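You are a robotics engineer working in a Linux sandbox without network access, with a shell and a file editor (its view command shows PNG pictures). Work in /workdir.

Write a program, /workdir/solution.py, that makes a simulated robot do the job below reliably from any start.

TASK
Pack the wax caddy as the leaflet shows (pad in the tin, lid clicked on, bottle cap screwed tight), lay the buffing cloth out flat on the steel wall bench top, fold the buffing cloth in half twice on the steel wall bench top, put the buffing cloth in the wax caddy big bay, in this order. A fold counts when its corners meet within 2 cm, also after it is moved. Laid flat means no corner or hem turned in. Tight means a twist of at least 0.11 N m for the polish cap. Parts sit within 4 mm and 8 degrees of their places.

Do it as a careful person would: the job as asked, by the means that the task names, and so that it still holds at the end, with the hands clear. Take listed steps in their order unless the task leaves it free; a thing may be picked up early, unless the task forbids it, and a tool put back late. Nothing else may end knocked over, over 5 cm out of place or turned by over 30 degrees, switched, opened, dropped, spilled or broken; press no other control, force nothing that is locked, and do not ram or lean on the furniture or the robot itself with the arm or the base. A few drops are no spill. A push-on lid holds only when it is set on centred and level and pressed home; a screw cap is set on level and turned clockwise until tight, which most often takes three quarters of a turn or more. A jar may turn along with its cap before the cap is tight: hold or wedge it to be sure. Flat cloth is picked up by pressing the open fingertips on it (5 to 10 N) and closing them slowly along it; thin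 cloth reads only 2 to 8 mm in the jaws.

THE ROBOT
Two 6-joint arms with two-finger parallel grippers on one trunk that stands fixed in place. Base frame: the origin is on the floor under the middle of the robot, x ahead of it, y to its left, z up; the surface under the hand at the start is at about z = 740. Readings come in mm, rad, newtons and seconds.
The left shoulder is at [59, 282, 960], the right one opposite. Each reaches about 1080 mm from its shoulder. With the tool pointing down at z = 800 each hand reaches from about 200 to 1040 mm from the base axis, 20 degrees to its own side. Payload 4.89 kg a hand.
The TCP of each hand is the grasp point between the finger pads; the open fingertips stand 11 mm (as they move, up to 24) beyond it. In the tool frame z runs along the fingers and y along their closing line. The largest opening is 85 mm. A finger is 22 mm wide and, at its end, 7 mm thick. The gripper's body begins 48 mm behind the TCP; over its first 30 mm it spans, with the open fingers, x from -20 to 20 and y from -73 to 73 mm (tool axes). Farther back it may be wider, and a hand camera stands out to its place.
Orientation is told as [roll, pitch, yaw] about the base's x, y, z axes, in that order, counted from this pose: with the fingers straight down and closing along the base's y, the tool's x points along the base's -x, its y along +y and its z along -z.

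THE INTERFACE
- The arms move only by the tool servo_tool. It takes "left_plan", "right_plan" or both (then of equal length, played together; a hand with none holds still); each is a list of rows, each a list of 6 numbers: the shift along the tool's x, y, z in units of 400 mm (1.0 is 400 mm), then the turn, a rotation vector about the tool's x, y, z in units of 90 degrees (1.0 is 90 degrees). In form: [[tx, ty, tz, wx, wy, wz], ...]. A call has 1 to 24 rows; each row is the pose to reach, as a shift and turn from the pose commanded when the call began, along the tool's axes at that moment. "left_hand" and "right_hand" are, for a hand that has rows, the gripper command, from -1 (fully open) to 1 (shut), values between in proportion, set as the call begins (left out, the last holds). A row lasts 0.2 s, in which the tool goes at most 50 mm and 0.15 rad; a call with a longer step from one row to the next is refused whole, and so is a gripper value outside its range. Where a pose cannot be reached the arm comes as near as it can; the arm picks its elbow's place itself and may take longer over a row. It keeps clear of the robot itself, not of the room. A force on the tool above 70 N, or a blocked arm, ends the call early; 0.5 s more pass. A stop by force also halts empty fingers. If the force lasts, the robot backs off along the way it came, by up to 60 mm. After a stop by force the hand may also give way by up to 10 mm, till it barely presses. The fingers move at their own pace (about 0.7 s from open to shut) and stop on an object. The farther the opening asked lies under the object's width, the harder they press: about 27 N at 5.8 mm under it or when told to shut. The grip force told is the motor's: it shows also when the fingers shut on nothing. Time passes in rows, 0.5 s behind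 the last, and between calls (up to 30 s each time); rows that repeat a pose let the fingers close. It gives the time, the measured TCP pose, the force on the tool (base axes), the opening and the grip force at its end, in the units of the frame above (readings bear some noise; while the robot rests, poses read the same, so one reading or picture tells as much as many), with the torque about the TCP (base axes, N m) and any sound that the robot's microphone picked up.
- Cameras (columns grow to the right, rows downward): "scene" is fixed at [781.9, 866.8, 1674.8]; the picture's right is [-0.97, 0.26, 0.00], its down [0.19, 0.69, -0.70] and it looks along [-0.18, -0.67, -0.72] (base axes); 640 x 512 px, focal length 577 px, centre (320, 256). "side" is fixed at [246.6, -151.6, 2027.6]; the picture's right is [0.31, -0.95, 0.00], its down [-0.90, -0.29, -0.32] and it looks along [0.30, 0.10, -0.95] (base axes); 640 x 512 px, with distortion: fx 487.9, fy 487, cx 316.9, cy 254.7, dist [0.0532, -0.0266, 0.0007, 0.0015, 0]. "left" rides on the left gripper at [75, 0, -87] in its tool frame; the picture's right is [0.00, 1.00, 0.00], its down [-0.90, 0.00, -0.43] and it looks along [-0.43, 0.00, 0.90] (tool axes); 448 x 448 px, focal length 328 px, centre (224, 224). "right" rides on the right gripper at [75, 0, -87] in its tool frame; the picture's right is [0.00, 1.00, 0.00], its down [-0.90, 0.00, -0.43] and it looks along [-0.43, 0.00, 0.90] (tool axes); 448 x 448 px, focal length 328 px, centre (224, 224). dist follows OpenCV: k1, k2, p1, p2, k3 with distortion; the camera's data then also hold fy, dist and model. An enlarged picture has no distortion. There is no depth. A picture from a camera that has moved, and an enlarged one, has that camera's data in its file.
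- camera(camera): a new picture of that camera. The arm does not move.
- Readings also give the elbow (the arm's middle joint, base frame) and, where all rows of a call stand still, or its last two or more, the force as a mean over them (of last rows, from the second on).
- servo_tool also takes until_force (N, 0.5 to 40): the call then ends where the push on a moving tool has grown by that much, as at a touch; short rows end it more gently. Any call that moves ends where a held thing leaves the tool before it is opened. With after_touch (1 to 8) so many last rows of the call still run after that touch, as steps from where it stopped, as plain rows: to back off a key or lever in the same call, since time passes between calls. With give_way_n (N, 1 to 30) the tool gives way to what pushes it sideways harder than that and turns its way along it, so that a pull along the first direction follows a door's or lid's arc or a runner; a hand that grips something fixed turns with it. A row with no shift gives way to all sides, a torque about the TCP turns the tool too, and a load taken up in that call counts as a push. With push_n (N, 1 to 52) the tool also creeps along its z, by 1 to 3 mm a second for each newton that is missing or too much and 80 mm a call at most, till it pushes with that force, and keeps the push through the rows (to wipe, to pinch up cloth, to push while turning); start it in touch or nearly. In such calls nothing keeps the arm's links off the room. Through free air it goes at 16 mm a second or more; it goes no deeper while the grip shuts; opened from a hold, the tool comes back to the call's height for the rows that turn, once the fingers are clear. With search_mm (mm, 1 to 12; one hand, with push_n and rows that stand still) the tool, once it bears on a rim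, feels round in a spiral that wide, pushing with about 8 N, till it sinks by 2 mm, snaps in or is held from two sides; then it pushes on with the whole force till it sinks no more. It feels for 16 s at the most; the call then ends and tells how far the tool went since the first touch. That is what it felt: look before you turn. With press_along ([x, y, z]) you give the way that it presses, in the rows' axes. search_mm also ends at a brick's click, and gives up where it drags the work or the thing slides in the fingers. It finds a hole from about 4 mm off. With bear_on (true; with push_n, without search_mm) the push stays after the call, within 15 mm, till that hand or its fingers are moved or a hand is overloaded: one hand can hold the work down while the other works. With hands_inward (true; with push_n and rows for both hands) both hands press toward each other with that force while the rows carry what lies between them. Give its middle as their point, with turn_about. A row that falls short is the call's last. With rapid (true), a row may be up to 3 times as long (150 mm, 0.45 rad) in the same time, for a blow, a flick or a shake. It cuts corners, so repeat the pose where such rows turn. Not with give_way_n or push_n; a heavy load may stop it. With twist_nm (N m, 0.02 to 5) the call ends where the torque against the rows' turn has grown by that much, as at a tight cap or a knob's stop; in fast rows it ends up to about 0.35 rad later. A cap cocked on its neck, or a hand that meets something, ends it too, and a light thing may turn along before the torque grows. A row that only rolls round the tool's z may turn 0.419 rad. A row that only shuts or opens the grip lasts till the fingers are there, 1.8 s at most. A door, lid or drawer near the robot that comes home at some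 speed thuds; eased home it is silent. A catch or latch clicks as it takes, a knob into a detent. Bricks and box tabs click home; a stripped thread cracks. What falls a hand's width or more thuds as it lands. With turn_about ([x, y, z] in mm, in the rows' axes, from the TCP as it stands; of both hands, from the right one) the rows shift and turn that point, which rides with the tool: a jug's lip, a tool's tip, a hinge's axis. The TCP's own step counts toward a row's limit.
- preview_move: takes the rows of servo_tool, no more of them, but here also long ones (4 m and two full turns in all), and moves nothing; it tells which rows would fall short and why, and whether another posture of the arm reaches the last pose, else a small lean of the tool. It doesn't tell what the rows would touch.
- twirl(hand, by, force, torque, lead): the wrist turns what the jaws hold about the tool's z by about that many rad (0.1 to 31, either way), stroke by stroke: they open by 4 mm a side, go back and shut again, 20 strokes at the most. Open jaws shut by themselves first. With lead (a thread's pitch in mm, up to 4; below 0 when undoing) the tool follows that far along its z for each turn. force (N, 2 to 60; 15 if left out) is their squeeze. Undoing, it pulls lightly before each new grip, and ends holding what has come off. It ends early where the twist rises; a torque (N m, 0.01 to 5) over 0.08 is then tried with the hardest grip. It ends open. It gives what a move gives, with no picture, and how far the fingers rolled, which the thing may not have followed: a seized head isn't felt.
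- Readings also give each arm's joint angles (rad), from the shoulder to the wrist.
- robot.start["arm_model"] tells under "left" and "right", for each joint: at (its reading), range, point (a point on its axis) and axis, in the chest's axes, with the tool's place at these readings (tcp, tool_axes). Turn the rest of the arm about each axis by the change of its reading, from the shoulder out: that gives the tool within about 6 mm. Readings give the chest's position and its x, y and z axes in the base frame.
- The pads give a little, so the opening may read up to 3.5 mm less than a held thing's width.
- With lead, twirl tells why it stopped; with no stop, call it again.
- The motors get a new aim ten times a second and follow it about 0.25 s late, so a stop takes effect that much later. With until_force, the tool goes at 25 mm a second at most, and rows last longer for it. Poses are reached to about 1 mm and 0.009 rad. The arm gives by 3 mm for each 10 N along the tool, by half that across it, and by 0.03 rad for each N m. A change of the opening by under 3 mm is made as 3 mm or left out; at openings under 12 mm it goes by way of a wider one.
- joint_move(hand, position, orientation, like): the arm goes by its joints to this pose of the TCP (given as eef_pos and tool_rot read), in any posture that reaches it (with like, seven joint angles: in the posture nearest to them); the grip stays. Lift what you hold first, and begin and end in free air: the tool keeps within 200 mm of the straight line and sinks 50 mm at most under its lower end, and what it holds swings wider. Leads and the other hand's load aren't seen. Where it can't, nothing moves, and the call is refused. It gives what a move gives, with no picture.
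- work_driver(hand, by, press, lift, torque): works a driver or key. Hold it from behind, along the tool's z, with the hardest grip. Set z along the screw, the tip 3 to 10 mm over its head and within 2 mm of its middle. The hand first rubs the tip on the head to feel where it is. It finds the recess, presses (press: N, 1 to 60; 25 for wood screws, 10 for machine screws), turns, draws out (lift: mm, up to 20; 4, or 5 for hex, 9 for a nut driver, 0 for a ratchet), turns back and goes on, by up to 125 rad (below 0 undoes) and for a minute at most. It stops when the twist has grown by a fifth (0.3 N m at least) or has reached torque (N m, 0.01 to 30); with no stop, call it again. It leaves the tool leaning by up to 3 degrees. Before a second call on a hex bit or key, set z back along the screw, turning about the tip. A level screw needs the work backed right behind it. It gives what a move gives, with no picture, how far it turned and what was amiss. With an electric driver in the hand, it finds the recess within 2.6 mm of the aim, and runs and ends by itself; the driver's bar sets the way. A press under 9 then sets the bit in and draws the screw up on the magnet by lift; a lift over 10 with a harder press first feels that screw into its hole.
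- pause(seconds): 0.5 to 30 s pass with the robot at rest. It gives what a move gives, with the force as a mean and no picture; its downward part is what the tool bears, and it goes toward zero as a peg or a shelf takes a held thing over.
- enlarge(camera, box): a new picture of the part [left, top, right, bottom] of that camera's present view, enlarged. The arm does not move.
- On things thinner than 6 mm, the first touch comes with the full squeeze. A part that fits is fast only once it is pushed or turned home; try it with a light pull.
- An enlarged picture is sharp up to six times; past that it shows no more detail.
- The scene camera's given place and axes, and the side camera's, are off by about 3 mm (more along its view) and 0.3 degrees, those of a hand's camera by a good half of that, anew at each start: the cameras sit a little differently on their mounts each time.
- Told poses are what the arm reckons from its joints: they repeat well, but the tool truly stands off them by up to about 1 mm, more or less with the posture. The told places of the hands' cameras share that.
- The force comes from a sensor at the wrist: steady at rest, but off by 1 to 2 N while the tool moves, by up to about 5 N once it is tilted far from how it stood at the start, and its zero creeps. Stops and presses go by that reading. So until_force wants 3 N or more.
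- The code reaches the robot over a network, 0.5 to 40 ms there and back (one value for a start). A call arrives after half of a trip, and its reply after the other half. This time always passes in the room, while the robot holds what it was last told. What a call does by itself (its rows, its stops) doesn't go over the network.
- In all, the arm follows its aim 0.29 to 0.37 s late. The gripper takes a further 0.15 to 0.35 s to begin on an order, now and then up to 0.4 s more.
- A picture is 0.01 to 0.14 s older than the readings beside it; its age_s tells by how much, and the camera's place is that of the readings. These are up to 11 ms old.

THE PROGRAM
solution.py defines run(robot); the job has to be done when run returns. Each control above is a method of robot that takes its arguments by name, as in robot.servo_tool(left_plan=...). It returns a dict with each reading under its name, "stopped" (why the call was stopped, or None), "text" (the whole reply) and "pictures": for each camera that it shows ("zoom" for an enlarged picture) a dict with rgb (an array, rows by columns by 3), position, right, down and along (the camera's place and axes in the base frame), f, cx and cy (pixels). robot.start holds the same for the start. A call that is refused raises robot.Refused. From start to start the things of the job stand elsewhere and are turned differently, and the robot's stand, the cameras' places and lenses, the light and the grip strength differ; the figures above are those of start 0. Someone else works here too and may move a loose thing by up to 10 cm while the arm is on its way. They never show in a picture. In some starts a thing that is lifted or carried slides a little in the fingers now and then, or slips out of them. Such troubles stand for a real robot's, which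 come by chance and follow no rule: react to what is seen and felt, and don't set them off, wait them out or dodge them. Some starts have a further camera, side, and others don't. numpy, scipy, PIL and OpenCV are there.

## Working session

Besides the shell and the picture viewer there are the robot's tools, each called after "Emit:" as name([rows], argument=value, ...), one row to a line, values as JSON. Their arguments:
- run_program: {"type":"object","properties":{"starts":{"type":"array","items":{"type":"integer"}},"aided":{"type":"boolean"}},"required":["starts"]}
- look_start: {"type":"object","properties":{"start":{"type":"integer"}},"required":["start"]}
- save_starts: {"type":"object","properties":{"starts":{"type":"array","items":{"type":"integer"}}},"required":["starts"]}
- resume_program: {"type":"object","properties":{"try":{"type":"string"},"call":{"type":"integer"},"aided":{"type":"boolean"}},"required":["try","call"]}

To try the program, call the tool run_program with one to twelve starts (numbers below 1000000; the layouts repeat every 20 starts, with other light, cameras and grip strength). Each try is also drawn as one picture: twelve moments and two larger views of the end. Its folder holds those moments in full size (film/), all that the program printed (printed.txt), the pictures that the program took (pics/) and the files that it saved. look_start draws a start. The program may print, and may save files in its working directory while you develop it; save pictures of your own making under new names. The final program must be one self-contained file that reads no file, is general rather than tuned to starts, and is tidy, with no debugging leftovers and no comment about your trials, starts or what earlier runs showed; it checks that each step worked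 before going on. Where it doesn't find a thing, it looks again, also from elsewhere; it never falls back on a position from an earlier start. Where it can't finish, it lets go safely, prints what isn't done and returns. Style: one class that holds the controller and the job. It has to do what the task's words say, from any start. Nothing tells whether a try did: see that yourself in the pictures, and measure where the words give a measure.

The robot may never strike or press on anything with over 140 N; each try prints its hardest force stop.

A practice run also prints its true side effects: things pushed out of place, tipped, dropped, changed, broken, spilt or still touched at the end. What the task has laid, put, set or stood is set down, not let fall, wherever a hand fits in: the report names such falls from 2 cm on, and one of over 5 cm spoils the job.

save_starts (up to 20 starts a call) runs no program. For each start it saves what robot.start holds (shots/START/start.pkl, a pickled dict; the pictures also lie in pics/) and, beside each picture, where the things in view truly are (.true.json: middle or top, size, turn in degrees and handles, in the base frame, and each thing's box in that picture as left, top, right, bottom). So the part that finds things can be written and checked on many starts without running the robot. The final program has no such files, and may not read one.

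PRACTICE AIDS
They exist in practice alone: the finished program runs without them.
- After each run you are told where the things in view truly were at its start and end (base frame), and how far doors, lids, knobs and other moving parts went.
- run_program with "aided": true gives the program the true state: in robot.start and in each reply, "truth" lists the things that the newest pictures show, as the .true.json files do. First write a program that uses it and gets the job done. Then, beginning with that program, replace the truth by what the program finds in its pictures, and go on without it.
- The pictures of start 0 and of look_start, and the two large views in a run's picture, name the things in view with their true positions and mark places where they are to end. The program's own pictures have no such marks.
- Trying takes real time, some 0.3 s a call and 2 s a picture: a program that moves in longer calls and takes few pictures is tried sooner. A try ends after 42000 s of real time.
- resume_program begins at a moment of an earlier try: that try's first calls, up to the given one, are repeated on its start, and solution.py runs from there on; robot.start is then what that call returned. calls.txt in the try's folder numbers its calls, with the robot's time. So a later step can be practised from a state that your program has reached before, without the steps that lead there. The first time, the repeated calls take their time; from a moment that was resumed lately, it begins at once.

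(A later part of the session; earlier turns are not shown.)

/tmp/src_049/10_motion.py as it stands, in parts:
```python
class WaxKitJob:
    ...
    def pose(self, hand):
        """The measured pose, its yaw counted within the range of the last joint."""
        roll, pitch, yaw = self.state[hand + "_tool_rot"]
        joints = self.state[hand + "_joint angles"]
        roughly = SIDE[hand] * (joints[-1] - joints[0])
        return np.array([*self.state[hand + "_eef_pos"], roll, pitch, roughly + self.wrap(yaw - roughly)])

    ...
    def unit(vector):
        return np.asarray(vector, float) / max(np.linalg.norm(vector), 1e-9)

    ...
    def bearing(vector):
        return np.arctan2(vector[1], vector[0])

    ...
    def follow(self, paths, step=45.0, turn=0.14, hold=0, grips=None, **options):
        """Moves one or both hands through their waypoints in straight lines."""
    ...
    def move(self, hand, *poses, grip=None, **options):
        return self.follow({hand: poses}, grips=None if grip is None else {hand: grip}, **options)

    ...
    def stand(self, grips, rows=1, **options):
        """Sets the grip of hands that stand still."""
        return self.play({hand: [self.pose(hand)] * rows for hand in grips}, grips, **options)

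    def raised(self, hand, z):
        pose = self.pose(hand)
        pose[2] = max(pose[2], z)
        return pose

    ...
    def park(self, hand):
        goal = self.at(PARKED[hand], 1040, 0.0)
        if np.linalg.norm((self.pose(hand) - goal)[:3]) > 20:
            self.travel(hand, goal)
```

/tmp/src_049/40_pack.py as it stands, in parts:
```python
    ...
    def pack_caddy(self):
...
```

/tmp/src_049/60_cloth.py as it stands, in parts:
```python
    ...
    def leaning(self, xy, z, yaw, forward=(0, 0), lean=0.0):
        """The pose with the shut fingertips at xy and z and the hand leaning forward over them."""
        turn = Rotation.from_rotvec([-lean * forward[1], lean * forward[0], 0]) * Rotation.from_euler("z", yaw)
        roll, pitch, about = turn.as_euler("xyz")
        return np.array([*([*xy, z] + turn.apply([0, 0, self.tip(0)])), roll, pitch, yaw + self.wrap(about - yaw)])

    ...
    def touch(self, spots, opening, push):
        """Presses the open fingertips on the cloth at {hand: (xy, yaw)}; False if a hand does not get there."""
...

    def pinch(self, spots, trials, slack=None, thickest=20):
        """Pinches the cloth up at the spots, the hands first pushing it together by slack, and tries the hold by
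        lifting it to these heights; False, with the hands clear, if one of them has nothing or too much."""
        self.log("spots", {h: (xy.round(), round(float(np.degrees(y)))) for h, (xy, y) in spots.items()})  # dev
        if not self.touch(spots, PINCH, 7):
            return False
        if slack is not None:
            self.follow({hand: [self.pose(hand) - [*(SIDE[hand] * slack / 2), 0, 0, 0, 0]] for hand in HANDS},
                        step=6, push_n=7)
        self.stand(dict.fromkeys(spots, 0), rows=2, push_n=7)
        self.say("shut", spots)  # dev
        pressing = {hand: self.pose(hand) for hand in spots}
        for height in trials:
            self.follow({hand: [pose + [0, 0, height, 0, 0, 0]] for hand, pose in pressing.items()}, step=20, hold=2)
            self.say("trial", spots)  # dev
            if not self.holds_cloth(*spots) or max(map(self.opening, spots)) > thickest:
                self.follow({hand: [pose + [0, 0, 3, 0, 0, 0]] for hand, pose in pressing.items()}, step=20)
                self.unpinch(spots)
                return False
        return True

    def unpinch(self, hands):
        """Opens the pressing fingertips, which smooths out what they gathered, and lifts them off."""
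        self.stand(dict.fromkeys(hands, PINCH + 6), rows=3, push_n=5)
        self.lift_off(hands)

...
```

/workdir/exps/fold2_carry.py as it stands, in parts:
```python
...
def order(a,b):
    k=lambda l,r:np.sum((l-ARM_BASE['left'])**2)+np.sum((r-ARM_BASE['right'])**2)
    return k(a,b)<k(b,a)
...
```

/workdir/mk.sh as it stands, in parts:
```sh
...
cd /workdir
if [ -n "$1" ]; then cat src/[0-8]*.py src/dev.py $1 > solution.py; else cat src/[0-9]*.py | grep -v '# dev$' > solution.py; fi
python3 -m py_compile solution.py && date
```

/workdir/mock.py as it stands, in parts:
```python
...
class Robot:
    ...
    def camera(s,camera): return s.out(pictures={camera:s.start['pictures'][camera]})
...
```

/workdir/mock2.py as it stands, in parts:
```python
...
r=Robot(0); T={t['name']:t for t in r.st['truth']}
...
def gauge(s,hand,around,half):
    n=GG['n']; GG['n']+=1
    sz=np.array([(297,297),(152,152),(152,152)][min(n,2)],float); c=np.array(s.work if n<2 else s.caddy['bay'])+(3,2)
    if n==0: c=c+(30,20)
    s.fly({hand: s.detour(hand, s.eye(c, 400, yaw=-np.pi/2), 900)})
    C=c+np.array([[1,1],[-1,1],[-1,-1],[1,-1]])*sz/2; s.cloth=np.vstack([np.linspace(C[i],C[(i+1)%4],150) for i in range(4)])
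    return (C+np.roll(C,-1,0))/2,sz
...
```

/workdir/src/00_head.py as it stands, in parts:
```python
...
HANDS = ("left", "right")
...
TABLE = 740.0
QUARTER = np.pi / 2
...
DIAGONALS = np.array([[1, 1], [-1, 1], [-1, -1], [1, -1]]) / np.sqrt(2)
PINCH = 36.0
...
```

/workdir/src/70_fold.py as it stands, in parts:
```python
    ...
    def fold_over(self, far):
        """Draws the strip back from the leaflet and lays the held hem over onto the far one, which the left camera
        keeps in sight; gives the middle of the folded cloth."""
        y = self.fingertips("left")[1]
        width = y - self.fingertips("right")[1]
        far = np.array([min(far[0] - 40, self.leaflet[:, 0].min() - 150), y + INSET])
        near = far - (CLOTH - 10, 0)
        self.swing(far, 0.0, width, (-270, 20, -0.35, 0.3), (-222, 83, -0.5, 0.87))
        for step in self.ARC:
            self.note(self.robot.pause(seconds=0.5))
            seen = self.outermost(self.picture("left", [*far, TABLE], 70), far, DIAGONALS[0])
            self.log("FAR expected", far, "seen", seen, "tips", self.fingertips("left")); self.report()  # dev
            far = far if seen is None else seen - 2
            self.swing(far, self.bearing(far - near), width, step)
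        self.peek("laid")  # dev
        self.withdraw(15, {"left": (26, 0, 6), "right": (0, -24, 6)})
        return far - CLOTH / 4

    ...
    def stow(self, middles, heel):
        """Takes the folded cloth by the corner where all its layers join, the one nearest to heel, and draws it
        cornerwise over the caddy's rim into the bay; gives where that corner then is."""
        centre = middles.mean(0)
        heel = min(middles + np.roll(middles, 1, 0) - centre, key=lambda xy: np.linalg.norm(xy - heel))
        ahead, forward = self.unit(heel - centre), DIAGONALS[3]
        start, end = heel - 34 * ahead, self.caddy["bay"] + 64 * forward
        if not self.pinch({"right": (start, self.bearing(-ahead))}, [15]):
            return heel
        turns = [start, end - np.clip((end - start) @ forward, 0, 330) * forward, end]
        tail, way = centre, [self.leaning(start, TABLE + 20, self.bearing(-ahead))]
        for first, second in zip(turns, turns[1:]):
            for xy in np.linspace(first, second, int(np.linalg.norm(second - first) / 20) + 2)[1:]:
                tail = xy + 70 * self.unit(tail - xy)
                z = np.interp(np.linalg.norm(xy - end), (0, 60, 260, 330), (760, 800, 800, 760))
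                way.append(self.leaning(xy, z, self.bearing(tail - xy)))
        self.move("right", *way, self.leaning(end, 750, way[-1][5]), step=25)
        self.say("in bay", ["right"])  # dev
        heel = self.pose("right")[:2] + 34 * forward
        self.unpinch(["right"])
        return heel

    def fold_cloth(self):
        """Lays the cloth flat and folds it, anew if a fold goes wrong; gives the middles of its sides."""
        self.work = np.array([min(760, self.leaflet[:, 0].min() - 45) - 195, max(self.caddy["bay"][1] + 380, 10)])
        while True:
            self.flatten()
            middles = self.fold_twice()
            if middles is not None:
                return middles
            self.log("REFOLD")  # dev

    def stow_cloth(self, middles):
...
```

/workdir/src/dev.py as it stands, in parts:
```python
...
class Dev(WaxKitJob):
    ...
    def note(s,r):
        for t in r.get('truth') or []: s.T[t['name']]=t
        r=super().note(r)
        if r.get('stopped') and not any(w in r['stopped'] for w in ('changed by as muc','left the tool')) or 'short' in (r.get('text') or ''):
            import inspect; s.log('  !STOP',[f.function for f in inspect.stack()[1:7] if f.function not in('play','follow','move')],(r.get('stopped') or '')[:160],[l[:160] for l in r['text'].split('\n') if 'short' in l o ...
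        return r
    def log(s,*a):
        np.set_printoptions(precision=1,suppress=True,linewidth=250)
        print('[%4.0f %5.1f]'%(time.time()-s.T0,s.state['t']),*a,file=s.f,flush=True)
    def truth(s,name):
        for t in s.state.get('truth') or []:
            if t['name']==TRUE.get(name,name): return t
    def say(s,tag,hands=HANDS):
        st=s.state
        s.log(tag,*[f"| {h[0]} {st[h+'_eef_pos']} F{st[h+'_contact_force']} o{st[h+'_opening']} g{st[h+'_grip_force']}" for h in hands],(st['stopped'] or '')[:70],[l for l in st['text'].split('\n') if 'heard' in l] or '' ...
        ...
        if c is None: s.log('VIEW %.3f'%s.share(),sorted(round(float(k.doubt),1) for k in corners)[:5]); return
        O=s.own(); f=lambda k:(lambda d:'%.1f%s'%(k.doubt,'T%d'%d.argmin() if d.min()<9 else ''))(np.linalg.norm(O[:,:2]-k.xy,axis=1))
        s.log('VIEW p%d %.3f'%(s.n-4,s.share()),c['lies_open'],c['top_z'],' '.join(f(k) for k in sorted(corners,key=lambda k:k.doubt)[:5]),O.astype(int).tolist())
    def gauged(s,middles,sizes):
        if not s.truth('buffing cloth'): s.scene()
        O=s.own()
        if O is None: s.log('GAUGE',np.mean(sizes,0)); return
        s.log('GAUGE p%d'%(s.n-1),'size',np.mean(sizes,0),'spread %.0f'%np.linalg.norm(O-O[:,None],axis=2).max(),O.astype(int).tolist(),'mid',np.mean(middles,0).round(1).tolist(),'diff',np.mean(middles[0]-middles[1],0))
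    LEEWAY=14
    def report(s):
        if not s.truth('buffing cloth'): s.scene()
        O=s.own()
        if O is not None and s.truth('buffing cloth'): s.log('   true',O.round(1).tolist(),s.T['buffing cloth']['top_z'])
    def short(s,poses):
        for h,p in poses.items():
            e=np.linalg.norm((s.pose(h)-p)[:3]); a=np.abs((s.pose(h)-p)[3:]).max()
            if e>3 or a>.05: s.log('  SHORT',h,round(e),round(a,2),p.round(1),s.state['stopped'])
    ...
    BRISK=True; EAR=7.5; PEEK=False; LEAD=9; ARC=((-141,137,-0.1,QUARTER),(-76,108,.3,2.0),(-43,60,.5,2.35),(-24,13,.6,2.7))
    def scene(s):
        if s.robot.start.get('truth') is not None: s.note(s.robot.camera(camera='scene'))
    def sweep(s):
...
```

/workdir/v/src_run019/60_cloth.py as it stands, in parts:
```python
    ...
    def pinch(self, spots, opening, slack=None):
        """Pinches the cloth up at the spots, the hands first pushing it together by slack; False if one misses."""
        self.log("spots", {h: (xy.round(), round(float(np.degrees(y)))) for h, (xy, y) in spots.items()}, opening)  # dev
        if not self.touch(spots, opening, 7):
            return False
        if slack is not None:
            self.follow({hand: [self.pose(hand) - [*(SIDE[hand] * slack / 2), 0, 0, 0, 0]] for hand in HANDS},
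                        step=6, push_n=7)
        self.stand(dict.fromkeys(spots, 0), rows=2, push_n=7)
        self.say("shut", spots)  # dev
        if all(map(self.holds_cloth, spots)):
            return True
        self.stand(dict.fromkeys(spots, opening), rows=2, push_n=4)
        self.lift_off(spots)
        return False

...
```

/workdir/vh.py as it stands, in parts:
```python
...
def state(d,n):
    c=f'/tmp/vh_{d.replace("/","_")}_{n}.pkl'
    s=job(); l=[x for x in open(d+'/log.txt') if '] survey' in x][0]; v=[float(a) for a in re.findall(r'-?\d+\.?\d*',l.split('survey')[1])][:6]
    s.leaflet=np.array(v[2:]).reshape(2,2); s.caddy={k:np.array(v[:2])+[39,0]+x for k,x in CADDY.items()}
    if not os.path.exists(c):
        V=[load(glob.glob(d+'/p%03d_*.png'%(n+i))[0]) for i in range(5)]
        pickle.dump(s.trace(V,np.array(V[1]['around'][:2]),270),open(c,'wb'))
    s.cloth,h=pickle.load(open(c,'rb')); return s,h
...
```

```bash
cd /workdir && python3 - <<'E'
p='src/60_cloth.py'; s=open(p).read()
s=s.replace("def pinch(self, spots, trials, slack=None, thickest=20):","def pinch(self, spots, trials, slack=None, thickest=20, opening=PINCH):")
s=s.replace("if not self.touch(spots, PINCH, 7):","if not self.touch(spots, opening, 7):")
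s=s.replace("""                self.unpinch(spots)
""","""                self.unpinch(spots, opening)
""")
s=s.replace("def unpinch(self, hands):","def unpinch(self, hands, opening=PINCH):").replace("dict.fromkeys(hands, PINCH + 6)","dict.fromkeys(hands, opening + 6)")
open(p,'w').write(s)
p='src/70_fold.py'; s=open(p).read()
s=s.replace('''{"left": (26, 0, 6), "right": (0, -24, 6)}''','''{"left": (26, 0, 10), "right": (0, -22, 16)}''')
a=s.index('        ahead, forward = self.unit(heel - centre)'); b=s.index('    def fold_cloth(')
s=s[:a]+'''        ahead, forward = self.unit(heel - centre), DIAGONALS[3]
        depth, opening, twist = self.GRAB
        start, end = heel - depth * ahead, self.caddy["bay"] + (98 - depth) * forward
        if not self.pinch({"right": (start, self.bearing(-ahead) + twist)}, [15], opening=opening):
            return heel
        self.report()  # dev
        if self.BENCH: return self.bench_trial(start, ahead, depth, opening, twist)  # dev
        turns = [start, end - np.clip((end - start) @ forward, 0, 330) * forward, end]
        tail, way = centre, [self.leaning(start, TABLE + 20, self.bearing(-ahead) + twist)]
        for first, second in zip(turns, turns[1:]):
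            for xy in np.linspace(first, second, int(np.linalg.norm(second - first) / 20) + 2)[1:]:
                tail = xy + 70 * self.unit(tail - xy)
                z = np.interp(np.linalg.norm(xy - end), (0, 60, 260, 330), (760, 800, 800, 760))
                way.append(self.leaning(xy, z, self.bearing(tail - xy) + twist))
        self.move("right", *way, self.leaning(end, 750, way[-1][5]), step=25)
        self.say("in bay", ["right"]); self.report()  # dev
        heel = self.pose("right")[:2] + depth * forward
        self.unpinch(["right"], opening)
        return heel

'''+s[b:]
open(p,'w').write(s)
p='src/dev.py'; s=open(p).read()
s=s.replace("LEAD=9;","GRAB=(34,36,0); BENCH=False; LEAD=9;")
s=s.replace("    def scene(s):","""    def bench_trial(s,start,ahead,depth,opening,twist):
        yaw=s.pose('right')[5]; s.move('right',s.leaning(start+35*ahead,795,yaw),s.leaning(start+50*ahead,795,yaw),s.leaning(start+70*ahead,760,yaw),s.leaning(start+70*ahead,746,yaw),step=25)
        s.say('in bay (bench)',['right']); s.report(); s.unpinch(['right'],opening); return start+(70+depth)*ahead
    def bias(s,b): s.ARC=((-141+b,137+b,-0.1,QUARTER),(-76+1.5*b,108+.85*b,.3,2.0),(-43+1.8*b,60+.55*b,.5,2.35),(-24+2*b,15,.6,2.7))
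    def scene(s):""")
s=s.replace("""    def report(s):
        if not s.truth('buffing cloth'): s.scene()""","""    def report(s):
        if not s.truth('buffing cloth') or s.fresh!=s.state['t']: s.scene()
        if not s.truth('buffing cloth') and s.robot.start.get('truth') is not None: s.note(s.robot.camera(camera='right'))""")
s=s.replace("        for t in r.get('truth') or []: s.T[t['name']]=t\n        r=super().note(r)","        for t in r.get('truth') or []: s.T[t['name']]=t\n        r=super().note(r)\n        if r.get('pictures'): s.fresh=s.state['t']")
s=s.replace("    LEEWAY=14","    LEEWAY=14; fresh=-1")
open(p,'w').write(s)
E
cat > exps/full.py <<'E'
ROUNDS=13
def run(robot):
    import traceback,os,re
    k=int((re.findall(r'start(\d+)',os.getcwd()) or [0])[-1]); s=Dev(robot); s.EAR=(7.5,5.0)[k%2]; s.LEEWAY=30; b=(3,6)[k//2%2]; s.bias(b)
    G={'A':(34,36,0),'B':(34,36,-QUARTER),'F':(23,56,0),'G':(27,25,0)}; order=['BFA','FBG','ABF','GFB','BAF','FGB'][k%6]; s.log('VAR',s.EAR,b,order)
    try:
        try: s.pack_caddy(); s.log('PACKED')
        except Exception as e:
            s.log('FAILED PACK',repr(e),traceback.format_exc()[-600:]); s.stand({h:85 for h in HANDS}); s.follow({h:[s.raised(h,900)] for h in HANDS}); s.sweep()
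        m=s.fold_cloth(); s.BENCH=True
        for v in order[:2]:
            s.log('GRAB',v); s.GRAB=G[v]; heel=s.stow(m,m.mean(0)-100); m,_=s.gauge('right',heel+72,140)
        s.BENCH=False; s.log('GRAB',order[2]); s.GRAB=G[order[2]]; s.stow_cloth(m); s.log('DONE')
    except Exception as e: s.log('FAILED',repr(e),traceback.format_exc()[-600:])
    for h in HANDS: s.park(h)
E
./mk.sh exps/full.py && python3 mock2.py 2>&1 | tail -3; grep -n "FAILED\|DONE\|GRAB\|PACKED\|Error" /tmp/mock/log.txt | cut -c1-300; grep -n "truth" runs/050_start76/calls.txt | head -3; sed -n 1,12p runs/050_start76/calls.txt | cut -c1-200
```

```text
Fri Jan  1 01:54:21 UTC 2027
joint7 right 3.28 [617.4, -32.0, 774.3]
joint7 right 3.25 [617.4, -54.0, 870.3]
mock ok 318 calls 480 s
60:[   1 245.2] PACKED
122:[   4 436.1] GRAB B
129:[   4 447.8] GRAB F
136:[   4 460.7] GRAB A
143:[   4 476.1] DONE
1 1.7 s servo_tool
2 3.3 s servo_tool
3 3.3 s camera
4 3.3 s camera
5 5.1 s servo_tool
6 5.1 s camera
7 5.2 s camera
8 7.3 s servo_tool
9 7.3 s camera
10 7.4 s camera
11 9.7 s servo_tool
12 9.7 s camera
```

Emit:
run_program(starts=[88,89,90,91,92,93,94,95,96,97,98,99], aided=true)

```text
start 88: the program ran to its end; ended at 616 s after 421 calls; force stops 0; side effects: none; picture: runs/051_start88/film.png
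truly, at the start (base frame, mm): paste wax tin middle [434.0, 392.0, 759.0], turned -81.0 degrees; polish bottle middle [491.0, 96.0, 784.0], turned 167.0 degrees; detail brush middle [313.0, 238.0, 778.0], turned 140.0 degrees; applicator pad middle [411.0, 183.0, 748.0], turned 99.0 degrees; wax tin lid middle [619.0, 190.0, 752.0], turned -25.0 degrees; polish cap middle [449.0, 531.0, 748.0], turned 170.0 degrees; buffing cloth middle [703.0, 472.0, 756.0], its own corners [[739.0, 510.0, 741.0], [790.0, 442.0, 757.0], [601.0, 416.0, 741.0], [704.0, 565.0, 741.0]], 31% lying open; steel wall bench top top [580.0, 55.0, 740.0], turned -90.0 degrees; wax caddy big bay top [591.0, -280.0, 744.0], turned -90.0 degrees; leaflet middle [828.0, 82.0, 873.0], turned -85.0 degrees; wax caddy middle [630.0, -280.0, 755.0], turned -90.0 degrees
truly, at the end (base frame, mm): paste wax tin middle [742.0, -211.0, 763.0], turned 55.0 degrees; polish bottle middle [742.0, -290.0, 788.0], turned 130.0 degrees; detail brush middle [742.0, -356.0, 782.0], turned 140.0 degrees; applicator pad middle [743.0, -211.0, 786.0], turned -147.0 degrees; wax tin lid middle [742.0, -211.0, 786.0], turned 110.0 degrees; polish cap middle [742.0, -290.0, 831.0], turned -175.0 degrees; buffing cloth middle [592.0, -279.0, 751.0], its own corners [[528.0, -202.0, 749.0], [526.0, -204.0, 745.0], [523.0, -211.0, 750.0], [528.0, -203.0, 751.0]], 25% lying open; steel wall bench top top [580.0, 55.0, 740.0], turned -90.0 degrees; wax caddy big bay top [592.0, -280.0, 744.0], turned -90.0 degrees; wax caddy middle [631.0, -280.0, 755.0], turned -90.0 degrees

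start 89: the program ran to its end; ended at 658 s after 415 calls; force stops 0; side effects: none; picture: runs/051_start89/film.png
truly, at the start (base frame, mm): paste wax tin middle [349.0, 9.0, 759.0], turned -133.0 degrees; polish bottle middle [599.0, 415.0, 784.0], turned -73.0 degrees; detail brush middle [533.0, 104.0, 778.0], turned 96.0 degrees; applicator pad middle [615.0, 2.0, 748.0], turned 41.0 degrees; wax tin lid middle [465.0, -93.0, 752.0], turned 160.0 degrees; polish cap middle [410.0, 306.0, 748.0], turned 168.0 degrees; buffing cloth middle [750.0, 256.0, 756.0], its own corners [[792.0, 294.0, 741.0], [835.0, 230.0, 764.0], [659.0, 217.0, 742.0], [714.0, 344.0, 741.0]], 30% lying open; steel wall bench top top [630.0, -95.0, 740.0], turned -90.0 degrees; wax caddy big bay top [641.0, -430.0, 744.0], turned -90.0 degrees; wax caddy middle [680.0, -430.0, 755.0], turned -90.0 degrees; leaflet middle [883.0, -51.0, 873.0], turned -100.0 degrees
truly, at the end (base frame, mm): paste wax tin middle [787.0, -370.0, 763.0], turned 34.0 degrees; polish bottle middle [785.0, -447.0, 788.0], turned -97.0 degrees; detail brush middle [785.0, -512.0, 782.0], turned 100.0 degrees; applicator pad middle [788.0, -372.0, 786.0], turned -173.0 degrees; wax tin lid middle [787.0, -370.0, 786.0], turned -57.0 degrees; polish cap middle [785.0, -447.0, 831.0], turned -159.0 degrees; buffing cloth middle [627.0, -425.0, 749.0], its own corners [[570.0, -347.0, 745.0], [562.0, -352.0, 753.0], [562.0, -341.0, 750.0], [573.0, -347.0, 748.0]], 26% lying open; steel wall bench top top [630.0, -95.0, 740.0], turned -90.0 degrees; wax caddy big bay top [637.0, -434.0, 744.0], turned -91.0 degrees; wax caddy middle [676.0, -435.0, 755.0], turned -91.0 degrees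; air cleaner lid middle [640.0, 750.0, 746.0], turned -90.0 degrees

start 90: the program ran to its end; ended at 649 s after 432 calls; force stops 0; side effects: none; picture: runs/051_start90/film.png
truly, at the start (base frame, mm): paste wax tin middle [609.0, -40.0, 759.0], turned -131.0 degrees; polish bottle middle [535.0, 363.0, 784.0], turned 156.0 degrees; detail brush middle [593.0, 415.0, 778.0], turned -92.0 degrees; applicator pad middle [482.0, 114.0, 748.0], turned 45.0 degrees; wax tin lid middle [302.0, 46.0, 752.0], turned 41.0 degrees; polish cap middle [406.0, 316.0, 748.0], turned -37.0 degrees; buffing cloth middle [716.0, 343.0, 755.0], its own corners [[739.0, 416.0, 741.0], [818.0, 358.0, 762.0], [643.0, 236.0, 741.0], [666.0, 417.0, 741.0]], 31% lying open; steel wall bench top top [580.0, -45.0, 740.0], turned -90.0 degrees; wax caddy big bay top [591.0, -380.0, 744.0], turned -90.0 degrees; wax caddy middle [630.0, -380.0, 755.0], turned -90.0 degrees; leaflet middle [863.0, 0.0, 873.0], turned -84.0 degrees
truly, at the end (base frame, mm): paste wax tin middle [736.0, -315.0, 763.0], turned 6.0 degrees; polish bottle middle [738.0, -391.0, 788.0], turned 132.0 degrees; detail brush middle [737.0, -457.0, 782.0], turned -92.0 degrees; applicator pad middle [735.0, -315.0, 786.0], turned 170.0 degrees; wax tin lid middle [736.0, -315.0, 786.0], turned 176.0 degrees; polish cap middle [738.0, -391.0, 831.0], turned -4.0 degrees; buffing cloth middle [585.0, -369.0, 751.0], its own corners [[538.0, -292.0, 745.0], [504.0, -306.0, 748.0], [507.0, -288.0, 745.0], [539.0, -291.0, 747.0]], 27% lying open; steel wall bench top top [580.0, -45.0, 740.0], turned -90.0 degrees; wax caddy big bay top [589.0, -382.0, 744.0], turned -90.0 degrees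; wing nut middle [510.0, 770.0, 750.0], turned -90.0 degrees; wax caddy middle [628.0, -382.0, 755.0], turned -90.0 degrees; air cleaner lid middle [590.0, 800.0, 746.0], turned -90.0 degrees

start 91: the program ran to its end; ended at 744 s after 470 calls; force stops 0; side effects: none; picture: runs/051_start91/film.png
truly, at the start (base frame, mm): paste wax tin middle [334.0, -31.0, 759.0], turned 72.0 degrees; polish bottle middle [607.0, 299.0, 784.0], turned 144.0 degrees; detail brush middle [581.0, 75.0, 778.0], turned -4.0 degrees; applicator pad middle [545.0, 183.0, 748.0], turned -79.0 degrees; wax tin lid middle [553.0, -80.0, 752.0], turned -115.0 degrees; polish cap middle [669.0, -173.0, 748.0], turned 77.0 degrees; buffing cloth middle [779.0, 193.0, 754.0], its own corners [[812.0, 232.0, 741.0], [882.0, 193.0, 748.0], [680.0, 126.0, 741.0], [755.0, 280.0, 741.0]], 30% lying open; steel wall bench top top [630.0, -145.0, 740.0], turned -90.0 degrees; wax caddy big bay top [641.0, -480.0, 744.0], turned -90.0 degrees; wax caddy middle [680.0, -480.0, 755.0], turned -90.0 degrees
truly, at the end (base frame, mm): paste wax tin middle [791.0, -413.0, 763.0], turned -152.0 degrees; polish bottle middle [792.0, -491.0, 788.0], turned 116.0 degrees; detail brush middle [791.0, -556.0, 782.0], turned -5.0 degrees; applicator pad middle [793.0, -412.0, 786.0], turned 37.0 degrees; wax tin lid middle [791.0, -413.0, 786.0], turned 20.0 degrees; polish cap middle [792.0, -491.0, 831.0], turned 78.0 degrees; buffing cloth middle [523.0, 11.0, 743.0], its own corners [[669.0, 160.0, 745.0], [386.0, 146.0, 760.0], [379.0, -139.0, 741.0], [655.0, -116.0, 741.0]], 98% lying open; steel wall bench top top [630.0, -145.0, 740.0], turned -90.0 degrees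; wax caddy big bay top [642.0, -480.0, 744.0], turned -90.0 degrees; air cleaner lid middle [640.0, 700.0, 746.0], turned -90.0 degrees; wax caddy middle [681.0, -480.0, 755.0], turned -90.0 degrees

start 92: the program ran to its end; ended at 798 s after 515 calls; force stops 0; side effects: none; picture: runs/051_start92/film.png
truly, at the start (base frame, mm): paste wax tin middle [504.0, 243.0, 759.0], turned -33.0 degrees; polish bottle middle [634.0, 72.0, 784.0], turned -168.0 degrees; detail brush middle [578.0, 231.0, 778.0], turned 54.0 degrees; applicator pad middle [687.0, -42.0, 748.0], turned 147.0 degrees; wax tin lid middle [533.0, -160.0, 752.0], turned 23.0 degrees; polish cap middle [523.0, 24.0, 748.0], turned -83.0 degrees; buffing cloth middle [779.0, 271.0, 755.0], its own corners [[820.0, 312.0, 741.0], [888.0, 264.0, 761.0], [696.0, 204.0, 742.0], [711.0, 327.0, 741.0]], 30% lying open; steel wall bench top top [680.0, -95.0, 740.0], turned -90.0 degrees; wax caddy big bay top [691.0, -430.0, 744.0], turned -90.0 degrees; wax caddy middle [730.0, -430.0, 755.0], turned -90.0 degrees; leaflet middle [909.0, -89.0, 873.0], turned -89.0 degrees
truly, at the end (base frame, mm): paste wax tin middle [840.0, -362.0, 763.0], turned 59.0 degrees; polish bottle middle [839.0, -437.0, 788.0], turned -162.0 degrees; detail brush middle [838.0, -503.0, 782.0], turned 55.0 degrees; applicator pad middle [839.0, -361.0, 786.0], turned -32.0 degrees; wax tin lid middle [840.0, -362.0, 786.0], turned 168.0 degrees; polish cap middle [839.0, -437.0, 831.0], turned -20.0 degrees; buffing cloth middle [483.0, 16.0, 746.0], its own corners [[361.0, -138.0, 741.0], [356.0, 149.0, 746.0], [582.0, 160.0, 741.0], [575.0, -68.0, 741.0]], 77% lying open; steel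 wall bench top top [680.0, -95.0, 740.0], turned -90.0 degrees; wax caddy big bay top [690.0, -427.0, 744.0], turned -91.0 degrees; wing nut middle [610.0, 720.0, 750.0], turned -90.0 degrees

start 93: the program ran to its end; ended at 750 s after 606 calls; force stops 0; side effects: none; picture: runs/051_start93/film.png
truly, at the start (base frame, mm): paste wax tin middle [456.0, -11.0, 759.0], turned -91.0 degrees; polish bottle middle [615.0, 4.0, 784.0], turned -109.0 degrees; detail brush middle [616.0, 484.0, 778.0], turned 80.0 degrees; applicator pad middle [602.0, 265.0, 748.0], turned -20.0 degrees; wax tin lid middle [512.0, 79.0, 752.0], turned 156.0 degrees; polish cap middle [733.0, 83.0, 748.0], turned 71.0 degrees; buffing cloth middle [810.0, 313.0, 755.0], its own corners [[852.0, 398.0, 741.0], [908.0, 325.0, 759.0], [739.0, 238.0, 741.0], [780.0, 383.0, 742.0]], 30% lying open; steel wall bench top top [680.0, -45.0, 740.0], turned -90.0 degrees; wax caddy big bay top [691.0, -380.0, 744.0], turned -90.0 degrees; wax caddy middle [730.0, -380.0, 755.0], turned -90.0 degrees; leaflet middle [934.0, -34.0, 873.0], turned -92.0 degrees
truly, at the end (base frame, mm): paste wax tin middle [840.0, -316.0, 763.0], turned 46.0 degrees; polish bottle middle [837.0, -395.0, 788.0], turned -117.0 degrees; detail brush middle [616.0, 484.0, 778.0], turned 80.0 degrees; applicator pad middle [839.0, -318.0, 786.0], turned 116.0 degrees; wax tin lid middle [840.0, -316.0, 786.0], turned -80.0 degrees; polish cap middle [852.0, -355.0, 772.0], turned -58.0 degrees; buffing cloth middle [682.0, -369.0, 750.0], its own corners [[631.0, -285.0, 745.0], [618.0, -303.0, 752.0], [623.0, -284.0, 750.0], [633.0, -286.0, 748.0]], 25% lying open; steel wall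 bench top top [680.0, -45.0, 740.0], turned -90.0 degrees; wax caddy big bay top [689.0, -383.0, 744.0], turned -90.0 degrees; wing nut middle [610.0, 770.0, 750.0], turned -90.0 degrees

start 94: the program ran to its end; ended at 640 s after 402 calls; force stops 0; side effects: none; picture: runs/051_start94/film.png
truly, at the start (base frame, mm): paste wax tin middle [572.0, 426.0, 759.0], turned -66.0 degrees; polish bottle middle [370.0, 212.0, 784.0], turned 7.0 degrees; detail brush middle [482.0, 69.0, 778.0], turned 33.0 degrees; applicator pad middle [529.0, 209.0, 748.0], turned -164.0 degrees; wax tin lid middle [528.0, -43.0, 752.0], turned 34.0 degrees; polish cap middle [417.0, 120.0, 748.0], turned -172.0 degrees; buffing cloth middle [697.0, 314.0, 754.0], its own corners [[730.0, 356.0, 741.0], [790.0, 302.0, 760.0], [607.0, 227.0, 741.0], [675.0, 401.0, 741.0]], 32% lying open; steel wall bench top top [580.0, -45.0, 740.0], turned -90.0 degrees; wax caddy big bay top [591.0, -380.0, 744.0], turned -90.0 degrees; leaflet middle [782.0, -27.0, 873.0], turned -90.0 degrees; wax caddy middle [630.0, -380.0, 755.0], turned -90.0 degrees
truly, at the end (base frame, mm): paste wax tin middle [739.0, -318.0, 763.0], turned 90.0 degrees; polish bottle middle [739.0, -397.0, 788.0], turned -3.0 degrees; detail brush middle [738.0, -460.0, 782.0], turned 33.0 degrees; applicator pad middle [740.0, -318.0, 786.0], turned -87.0 degrees; wax tin lid middle [739.0, -318.0, 786.0], turned -175.0 degrees; polish cap middle [740.0, -397.0, 831.0], turned -125.0 degrees; buffing cloth middle [583.0, -380.0, 751.0], its own corners [[500.0, -313.0, 745.0], [526.0, -312.0, 752.0], [528.0, -301.0, 748.0], [501.0, -313.0, 749.0]], 26% lying open; steel wall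 bench top top [580.0, -45.0, 740.0], turned -90.0 degrees; wax caddy big bay top [590.0, -383.0, 744.0], turned -91.0 degrees; wing nut middle [510.0, 770.0, 750.0], turned -90.0 degrees; wax caddy middle [629.0, -384.0, 755.0], turned -91.0 degrees; tall head nut middle [510.0, 830.0, 754.0], turned -90.0 degrees; air cleaner lid middle [590.0, 800.0, 746.0], turned -90.0 degrees

start 95: the program ran to its end; ended at 701 s after 456 calls; force stops 0; side effects: none; picture: runs/051_start95/film.png
truly, at the start (base frame, mm): paste wax tin middle [357.0, 237.0, 759.0], turned 71.0 degrees; polish bottle middle [529.0, -103.0, 784.0], turned 155.0 degrees; detail brush middle [600.0, 249.0, 778.0], turned -139.0 degrees; applicator pad middle [598.0, -201.0, 748.0], turned -73.0 degrees; wax tin lid middle [634.0, 73.0, 752.0], turned -75.0 degrees; polish cap middle [471.0, 186.0, 748.0], turned 110.0 degrees; buffing cloth middle [832.0, 261.0, 754.0], its own corners [[864.0, 307.0, 741.0], [932.0, 271.0, 755.0], [759.0, 172.0, 742.0], [762.0, 339.0, 741.0]], 34% lying open; steel wall bench top top [680.0, -95.0, 740.0], turned -90.0 degrees; wax caddy big bay top [691.0, -430.0, 744.0], turned -90.0 degrees; wax caddy middle [730.0, -430.0, 755.0], turned -90.0 degrees; leaflet middle [948.0, -60.0, 873.0], turned -96.0 degrees
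truly, at the end (base frame, mm): paste wax tin middle [842.0, -363.0, 763.0], turned -146.0 degrees; polish bottle middle [842.0, -440.0, 788.0], turned 146.0 degrees; detail brush middle [844.0, -505.0, 782.0], turned -141.0 degrees; applicator pad middle [843.0, -363.0, 786.0], turned 64.0 degrees; wax tin lid middle [842.0, -363.0, 786.0], turned 58.0 degrees; polish cap middle [842.0, -440.0, 831.0], turned 160.0 degrees; buffing cloth middle [631.0, 14.0, 742.0], its own corners [[777.0, 157.0, 741.0], [777.0, -133.0, 742.0], [486.0, -129.0, 741.0], [490.0, 163.0, 751.0]], 97% lying open; steel wall bench top top [680.0, -95.0, 740.0], turned -90.0 degrees; wax caddy big bay top [694.0, -430.0, 744.0], turned -90.0 degrees; wing nut middle [610.0, 720.0, 750.0], turned -90.0 degrees; tall head nut middle [610.0, 780.0, 754.0], turned -90.0 degrees

start 96: the program ran to its end; ended at 678 s after 453 calls; force stops 0; side effects: none; picture: runs/051_start96/film.png
truly, at the start (base frame, mm): paste wax tin middle [390.0, 90.0, 759.0], turned -141.0 degrees; polish bottle middle [397.0, 353.0, 784.0], turned -170.0 degrees; detail brush middle [406.0, 175.0, 778.0], turned -149.0 degrees; applicator pad middle [581.0, 107.0, 748.0], turned -98.0 degrees; wax tin lid middle [497.0, 33.0, 752.0], turned 34.0 degrees; polish cap middle [483.0, 145.0, 748.0], turned -101.0 degrees; buffing cloth middle [722.0, 420.0, 756.0], its own corners [[801.0, 490.0, 741.0], [815.0, 385.0, 758.0], [606.0, 362.0, 741.0], [727.0, 507.0, 741.0]], 31% lying open; steel wall bench top top [580.0, 5.0, 740.0], turned -90.0 degrees; wax caddy big bay top [591.0, -330.0, 744.0], turned -90.0 degrees; leaflet middle [805.0, 26.0, 873.0], turned -92.0 degrees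; wax caddy middle [630.0, -330.0, 755.0], turned -90.0 degrees
truly, at the end (base frame, mm): paste wax tin middle [739.0, -263.0, 763.0], turned -7.0 degrees; polish bottle middle [740.0, -341.0, 788.0], turned 150.0 degrees; detail brush middle [739.0, -405.0, 782.0], turned -147.0 degrees; applicator pad middle [738.0, -263.0, 786.0], turned 37.0 degrees; wax tin lid middle [739.0, -263.0, 786.0], turned 169.0 degrees; polish cap middle [740.0, -341.0, 831.0], turned -99.0 degrees; buffing cloth middle [536.0, 45.0, 742.0], its own corners [[393.0, 191.0, 741.0], [683.0, 188.0, 744.0], [684.0, -96.0, 741.0], [408.0, -87.0, 741.0]], 95% lying open; steel wall bench top top [580.0, 5.0, 740.0], turned -90.0 degrees; wax caddy big bay top [591.0, -330.0, 744.0], turned -90.0 degrees; wax caddy middle [630.0, -330.0, 755.0], turned -90.0 degrees; wing nut middle [510.0, 820.0, 750.0], turned -90.0 degrees

start 97: the program ran to its end; ended at 591 s after 395 calls; force stops 0; side effects: none; picture: runs/051_start97/film.png
truly, at the start (base frame, mm): paste wax tin middle [315.0, 226.0, 759.0], turned -13.0 degrees; polish bottle middle [381.0, 89.0, 784.0], turned -30.0 degrees; detail brush middle [553.0, -55.0, 778.0], turned 151.0 degrees; applicator pad middle [484.0, 33.0, 748.0], turned 39.0 degrees; wax tin lid middle [482.0, 159.0, 752.0], turned 117.0 degrees; polish cap middle [477.0, 271.0, 748.0], turned -117.0 degrees; buffing cloth middle [750.0, 304.0, 754.0], its own corners [[784.0, 355.0, 741.0], [851.0, 304.0, 755.0], [657.0, 223.0, 741.0], [699.0, 378.0, 741.0]], 31% lying open; steel wall bench top top [580.0, -45.0, 740.0], turned -90.0 degrees; wax caddy big bay top [591.0, -380.0, 744.0], turned -90.0 degrees; wax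 caddy middle [630.0, -380.0, 755.0], turned -90.0 degrees; leaflet middle [859.0, 15.0, 873.0], turned -95.0 degrees
truly, at the end (base frame, mm): paste wax tin middle [739.0, -311.0, 763.0], turned 140.0 degrees; polish bottle middle [739.0, -387.0, 788.0], turned -77.0 degrees; detail brush middle [738.0, -452.0, 782.0], turned 150.0 degrees; applicator pad middle [739.0, -311.0, 786.0], turned -152.0 degrees; wax tin lid middle [739.0, -311.0, 786.0], turned -107.0 degrees; polish cap middle [739.0, -387.0, 831.0], turned -107.0 degrees; buffing cloth middle [588.0, -361.0, 749.0], its own corners [[538.0, -278.0, 747.0], [538.0, -278.0, 745.0], [520.0, -287.0, 749.0], [529.0, -276.0, 748.0]], 27% lying open; steel wall bench top top [580.0, -45.0, 740.0], turned -90.0 degrees; wax caddy big bay top [589.0, -377.0, 744.0], turned -90.0 degrees; wing nut middle [510.0, 770.0, 750.0], turned -90.0 degrees; wax caddy middle [628.0, -377.0, 755.0], turned -90.0 degrees; tall head nut middle [510.0, 830.0, 754.0], turned -90.0 degrees; air cleaner lid middle [590.0, 800.0, 746.0], turned -90.0 degrees

start 98: the program ran to its end; ended at 731 s after 492 calls; force stops 0; side effects: none; picture: runs/051_start98/film.png
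truly, at the start (base frame, mm): paste wax tin middle [320.0, 237.0, 759.0], turned 85.0 degrees; polish bottle middle [487.0, 449.0, 784.0], turned -90.0 degrees; detail brush middle [359.0, 311.0, 778.0], turned 103.0 degrees; applicator pad middle [695.0, 40.0, 748.0], turned -94.0 degrees; wax tin lid middle [352.0, -2.0, 752.0], turned -88.0 degrees; polish cap middle [461.0, -25.0, 748.0], turned 28.0 degrees; buffing cloth middle [647.0, 357.0, 755.0], its own corners [[679.0, 415.0, 741.0], [747.0, 368.0, 759.0], [571.0, 273.0, 741.0], [628.0, 433.0, 748.0]], 31% lying open; steel wall bench top top [580.0, 5.0, 740.0], turned -90.0 degrees; wax caddy big bay top [591.0, -330.0, 744.0], turned -90.0 degrees; wax caddy middle [630.0, -330.0, 755.0], turned -90.0 degrees; leaflet middle [860.0, 94.0, 873.0], turned -86.0 degrees
truly, at the end (base frame, mm): paste wax tin middle [738.0, -259.0, 763.0], turned -142.0 degrees; polish bottle middle [740.0, -337.0, 788.0], turned -101.0 degrees; detail brush middle [738.0, -405.0, 782.0], turned 101.0 degrees; applicator pad middle [740.0, -258.0, 786.0], turned -17.0 degrees; wax tin lid middle [738.0, -259.0, 786.0], turned 47.0 degrees; polish cap middle [740.0, -337.0, 831.0], turned 69.0 degrees; buffing cloth middle [590.0, -317.0, 755.0], its own corners [[526.0, -256.0, 762.0], [544.0, -242.0, 745.0], [548.0, -240.0, 749.0], [526.0, -231.0, 756.0]], 25% lying open; steel wall bench top top [580.0, 5.0, 740.0], turned -90.0 degrees; wax caddy big bay top [590.0, -329.0, 744.0], turned -90.0 degrees; wax caddy middle [629.0, -329.0, 755.0], turned -90.0 degrees

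start 99: the program ran to its end; ended at 675 s after 484 calls; force stops 1, the hardest at 81 N; side effects: none; picture: runs/051_start99/film.png
truly, at the start (base frame, mm): paste wax tin middle [517.0, 154.0, 759.0], turned 170.0 degrees; polish bottle middle [335.0, 163.0, 784.0], turned 176.0 degrees; detail brush middle [423.0, 234.0, 778.0], turned 117.0 degrees; applicator pad middle [672.0, 44.0, 748.0], turned -36.0 degrees; wax tin lid middle [581.0, -56.0, 752.0], turned 124.0 degrees; polish cap middle [535.0, 450.0, 748.0], turned -15.0 degrees; buffing cloth middle [708.0, 355.0, 755.0], its own corners [[755.0, 401.0, 741.0], [800.0, 330.0, 763.0], [601.0, 277.0, 741.0], [707.0, 441.0, 741.0]], 31% lying open; steel wall bench top top [580.0, -45.0, 740.0], turned -90.0 degrees; wax caddy big bay top [591.0, -380.0, 744.0], turned -90.0 degrees; leaflet middle [838.0, 11.0, 873.0], turned -95.0 degrees; wax caddy middle [630.0, -380.0, 755.0], turned -90.0 degrees
truly, at the end (base frame, mm): paste wax tin middle [741.0, -315.0, 763.0], turned -53.0 degrees; polish bottle middle [740.0, -390.0, 788.0], turned 149.0 degrees; detail brush middle [741.0, -456.0, 782.0], turned 117.0 degrees; applicator pad middle [742.0, -314.0, 786.0], turned 56.0 degrees; wax tin lid middle [741.0, -315.0, 786.0], turned -100.0 degrees; polish cap middle [740.0, -390.0, 831.0], turned 20.0 degrees; buffing cloth middle [581.0, -398.0, 749.0], its own corners [[496.0, -361.0, 746.0], [497.0, -365.0, 745.0], [491.0, -352.0, 753.0], [492.0, -335.0, 745.0]], 27% lying open; steel wall bench top top [580.0, -45.0, 740.0], turned -90.0 degrees; wax caddy big bay top [592.0, -381.0, 744.0], turned -90.0 degrees; wing nut middle [510.0, 770.0, 750.0],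 turned -90.0 degrees; wax caddy middle [631.0, -381.0, 755.0], turned -90.0 degrees; air cleaner lid middle [590.0, 800.0, 746.0], turned -90.0 degrees
```

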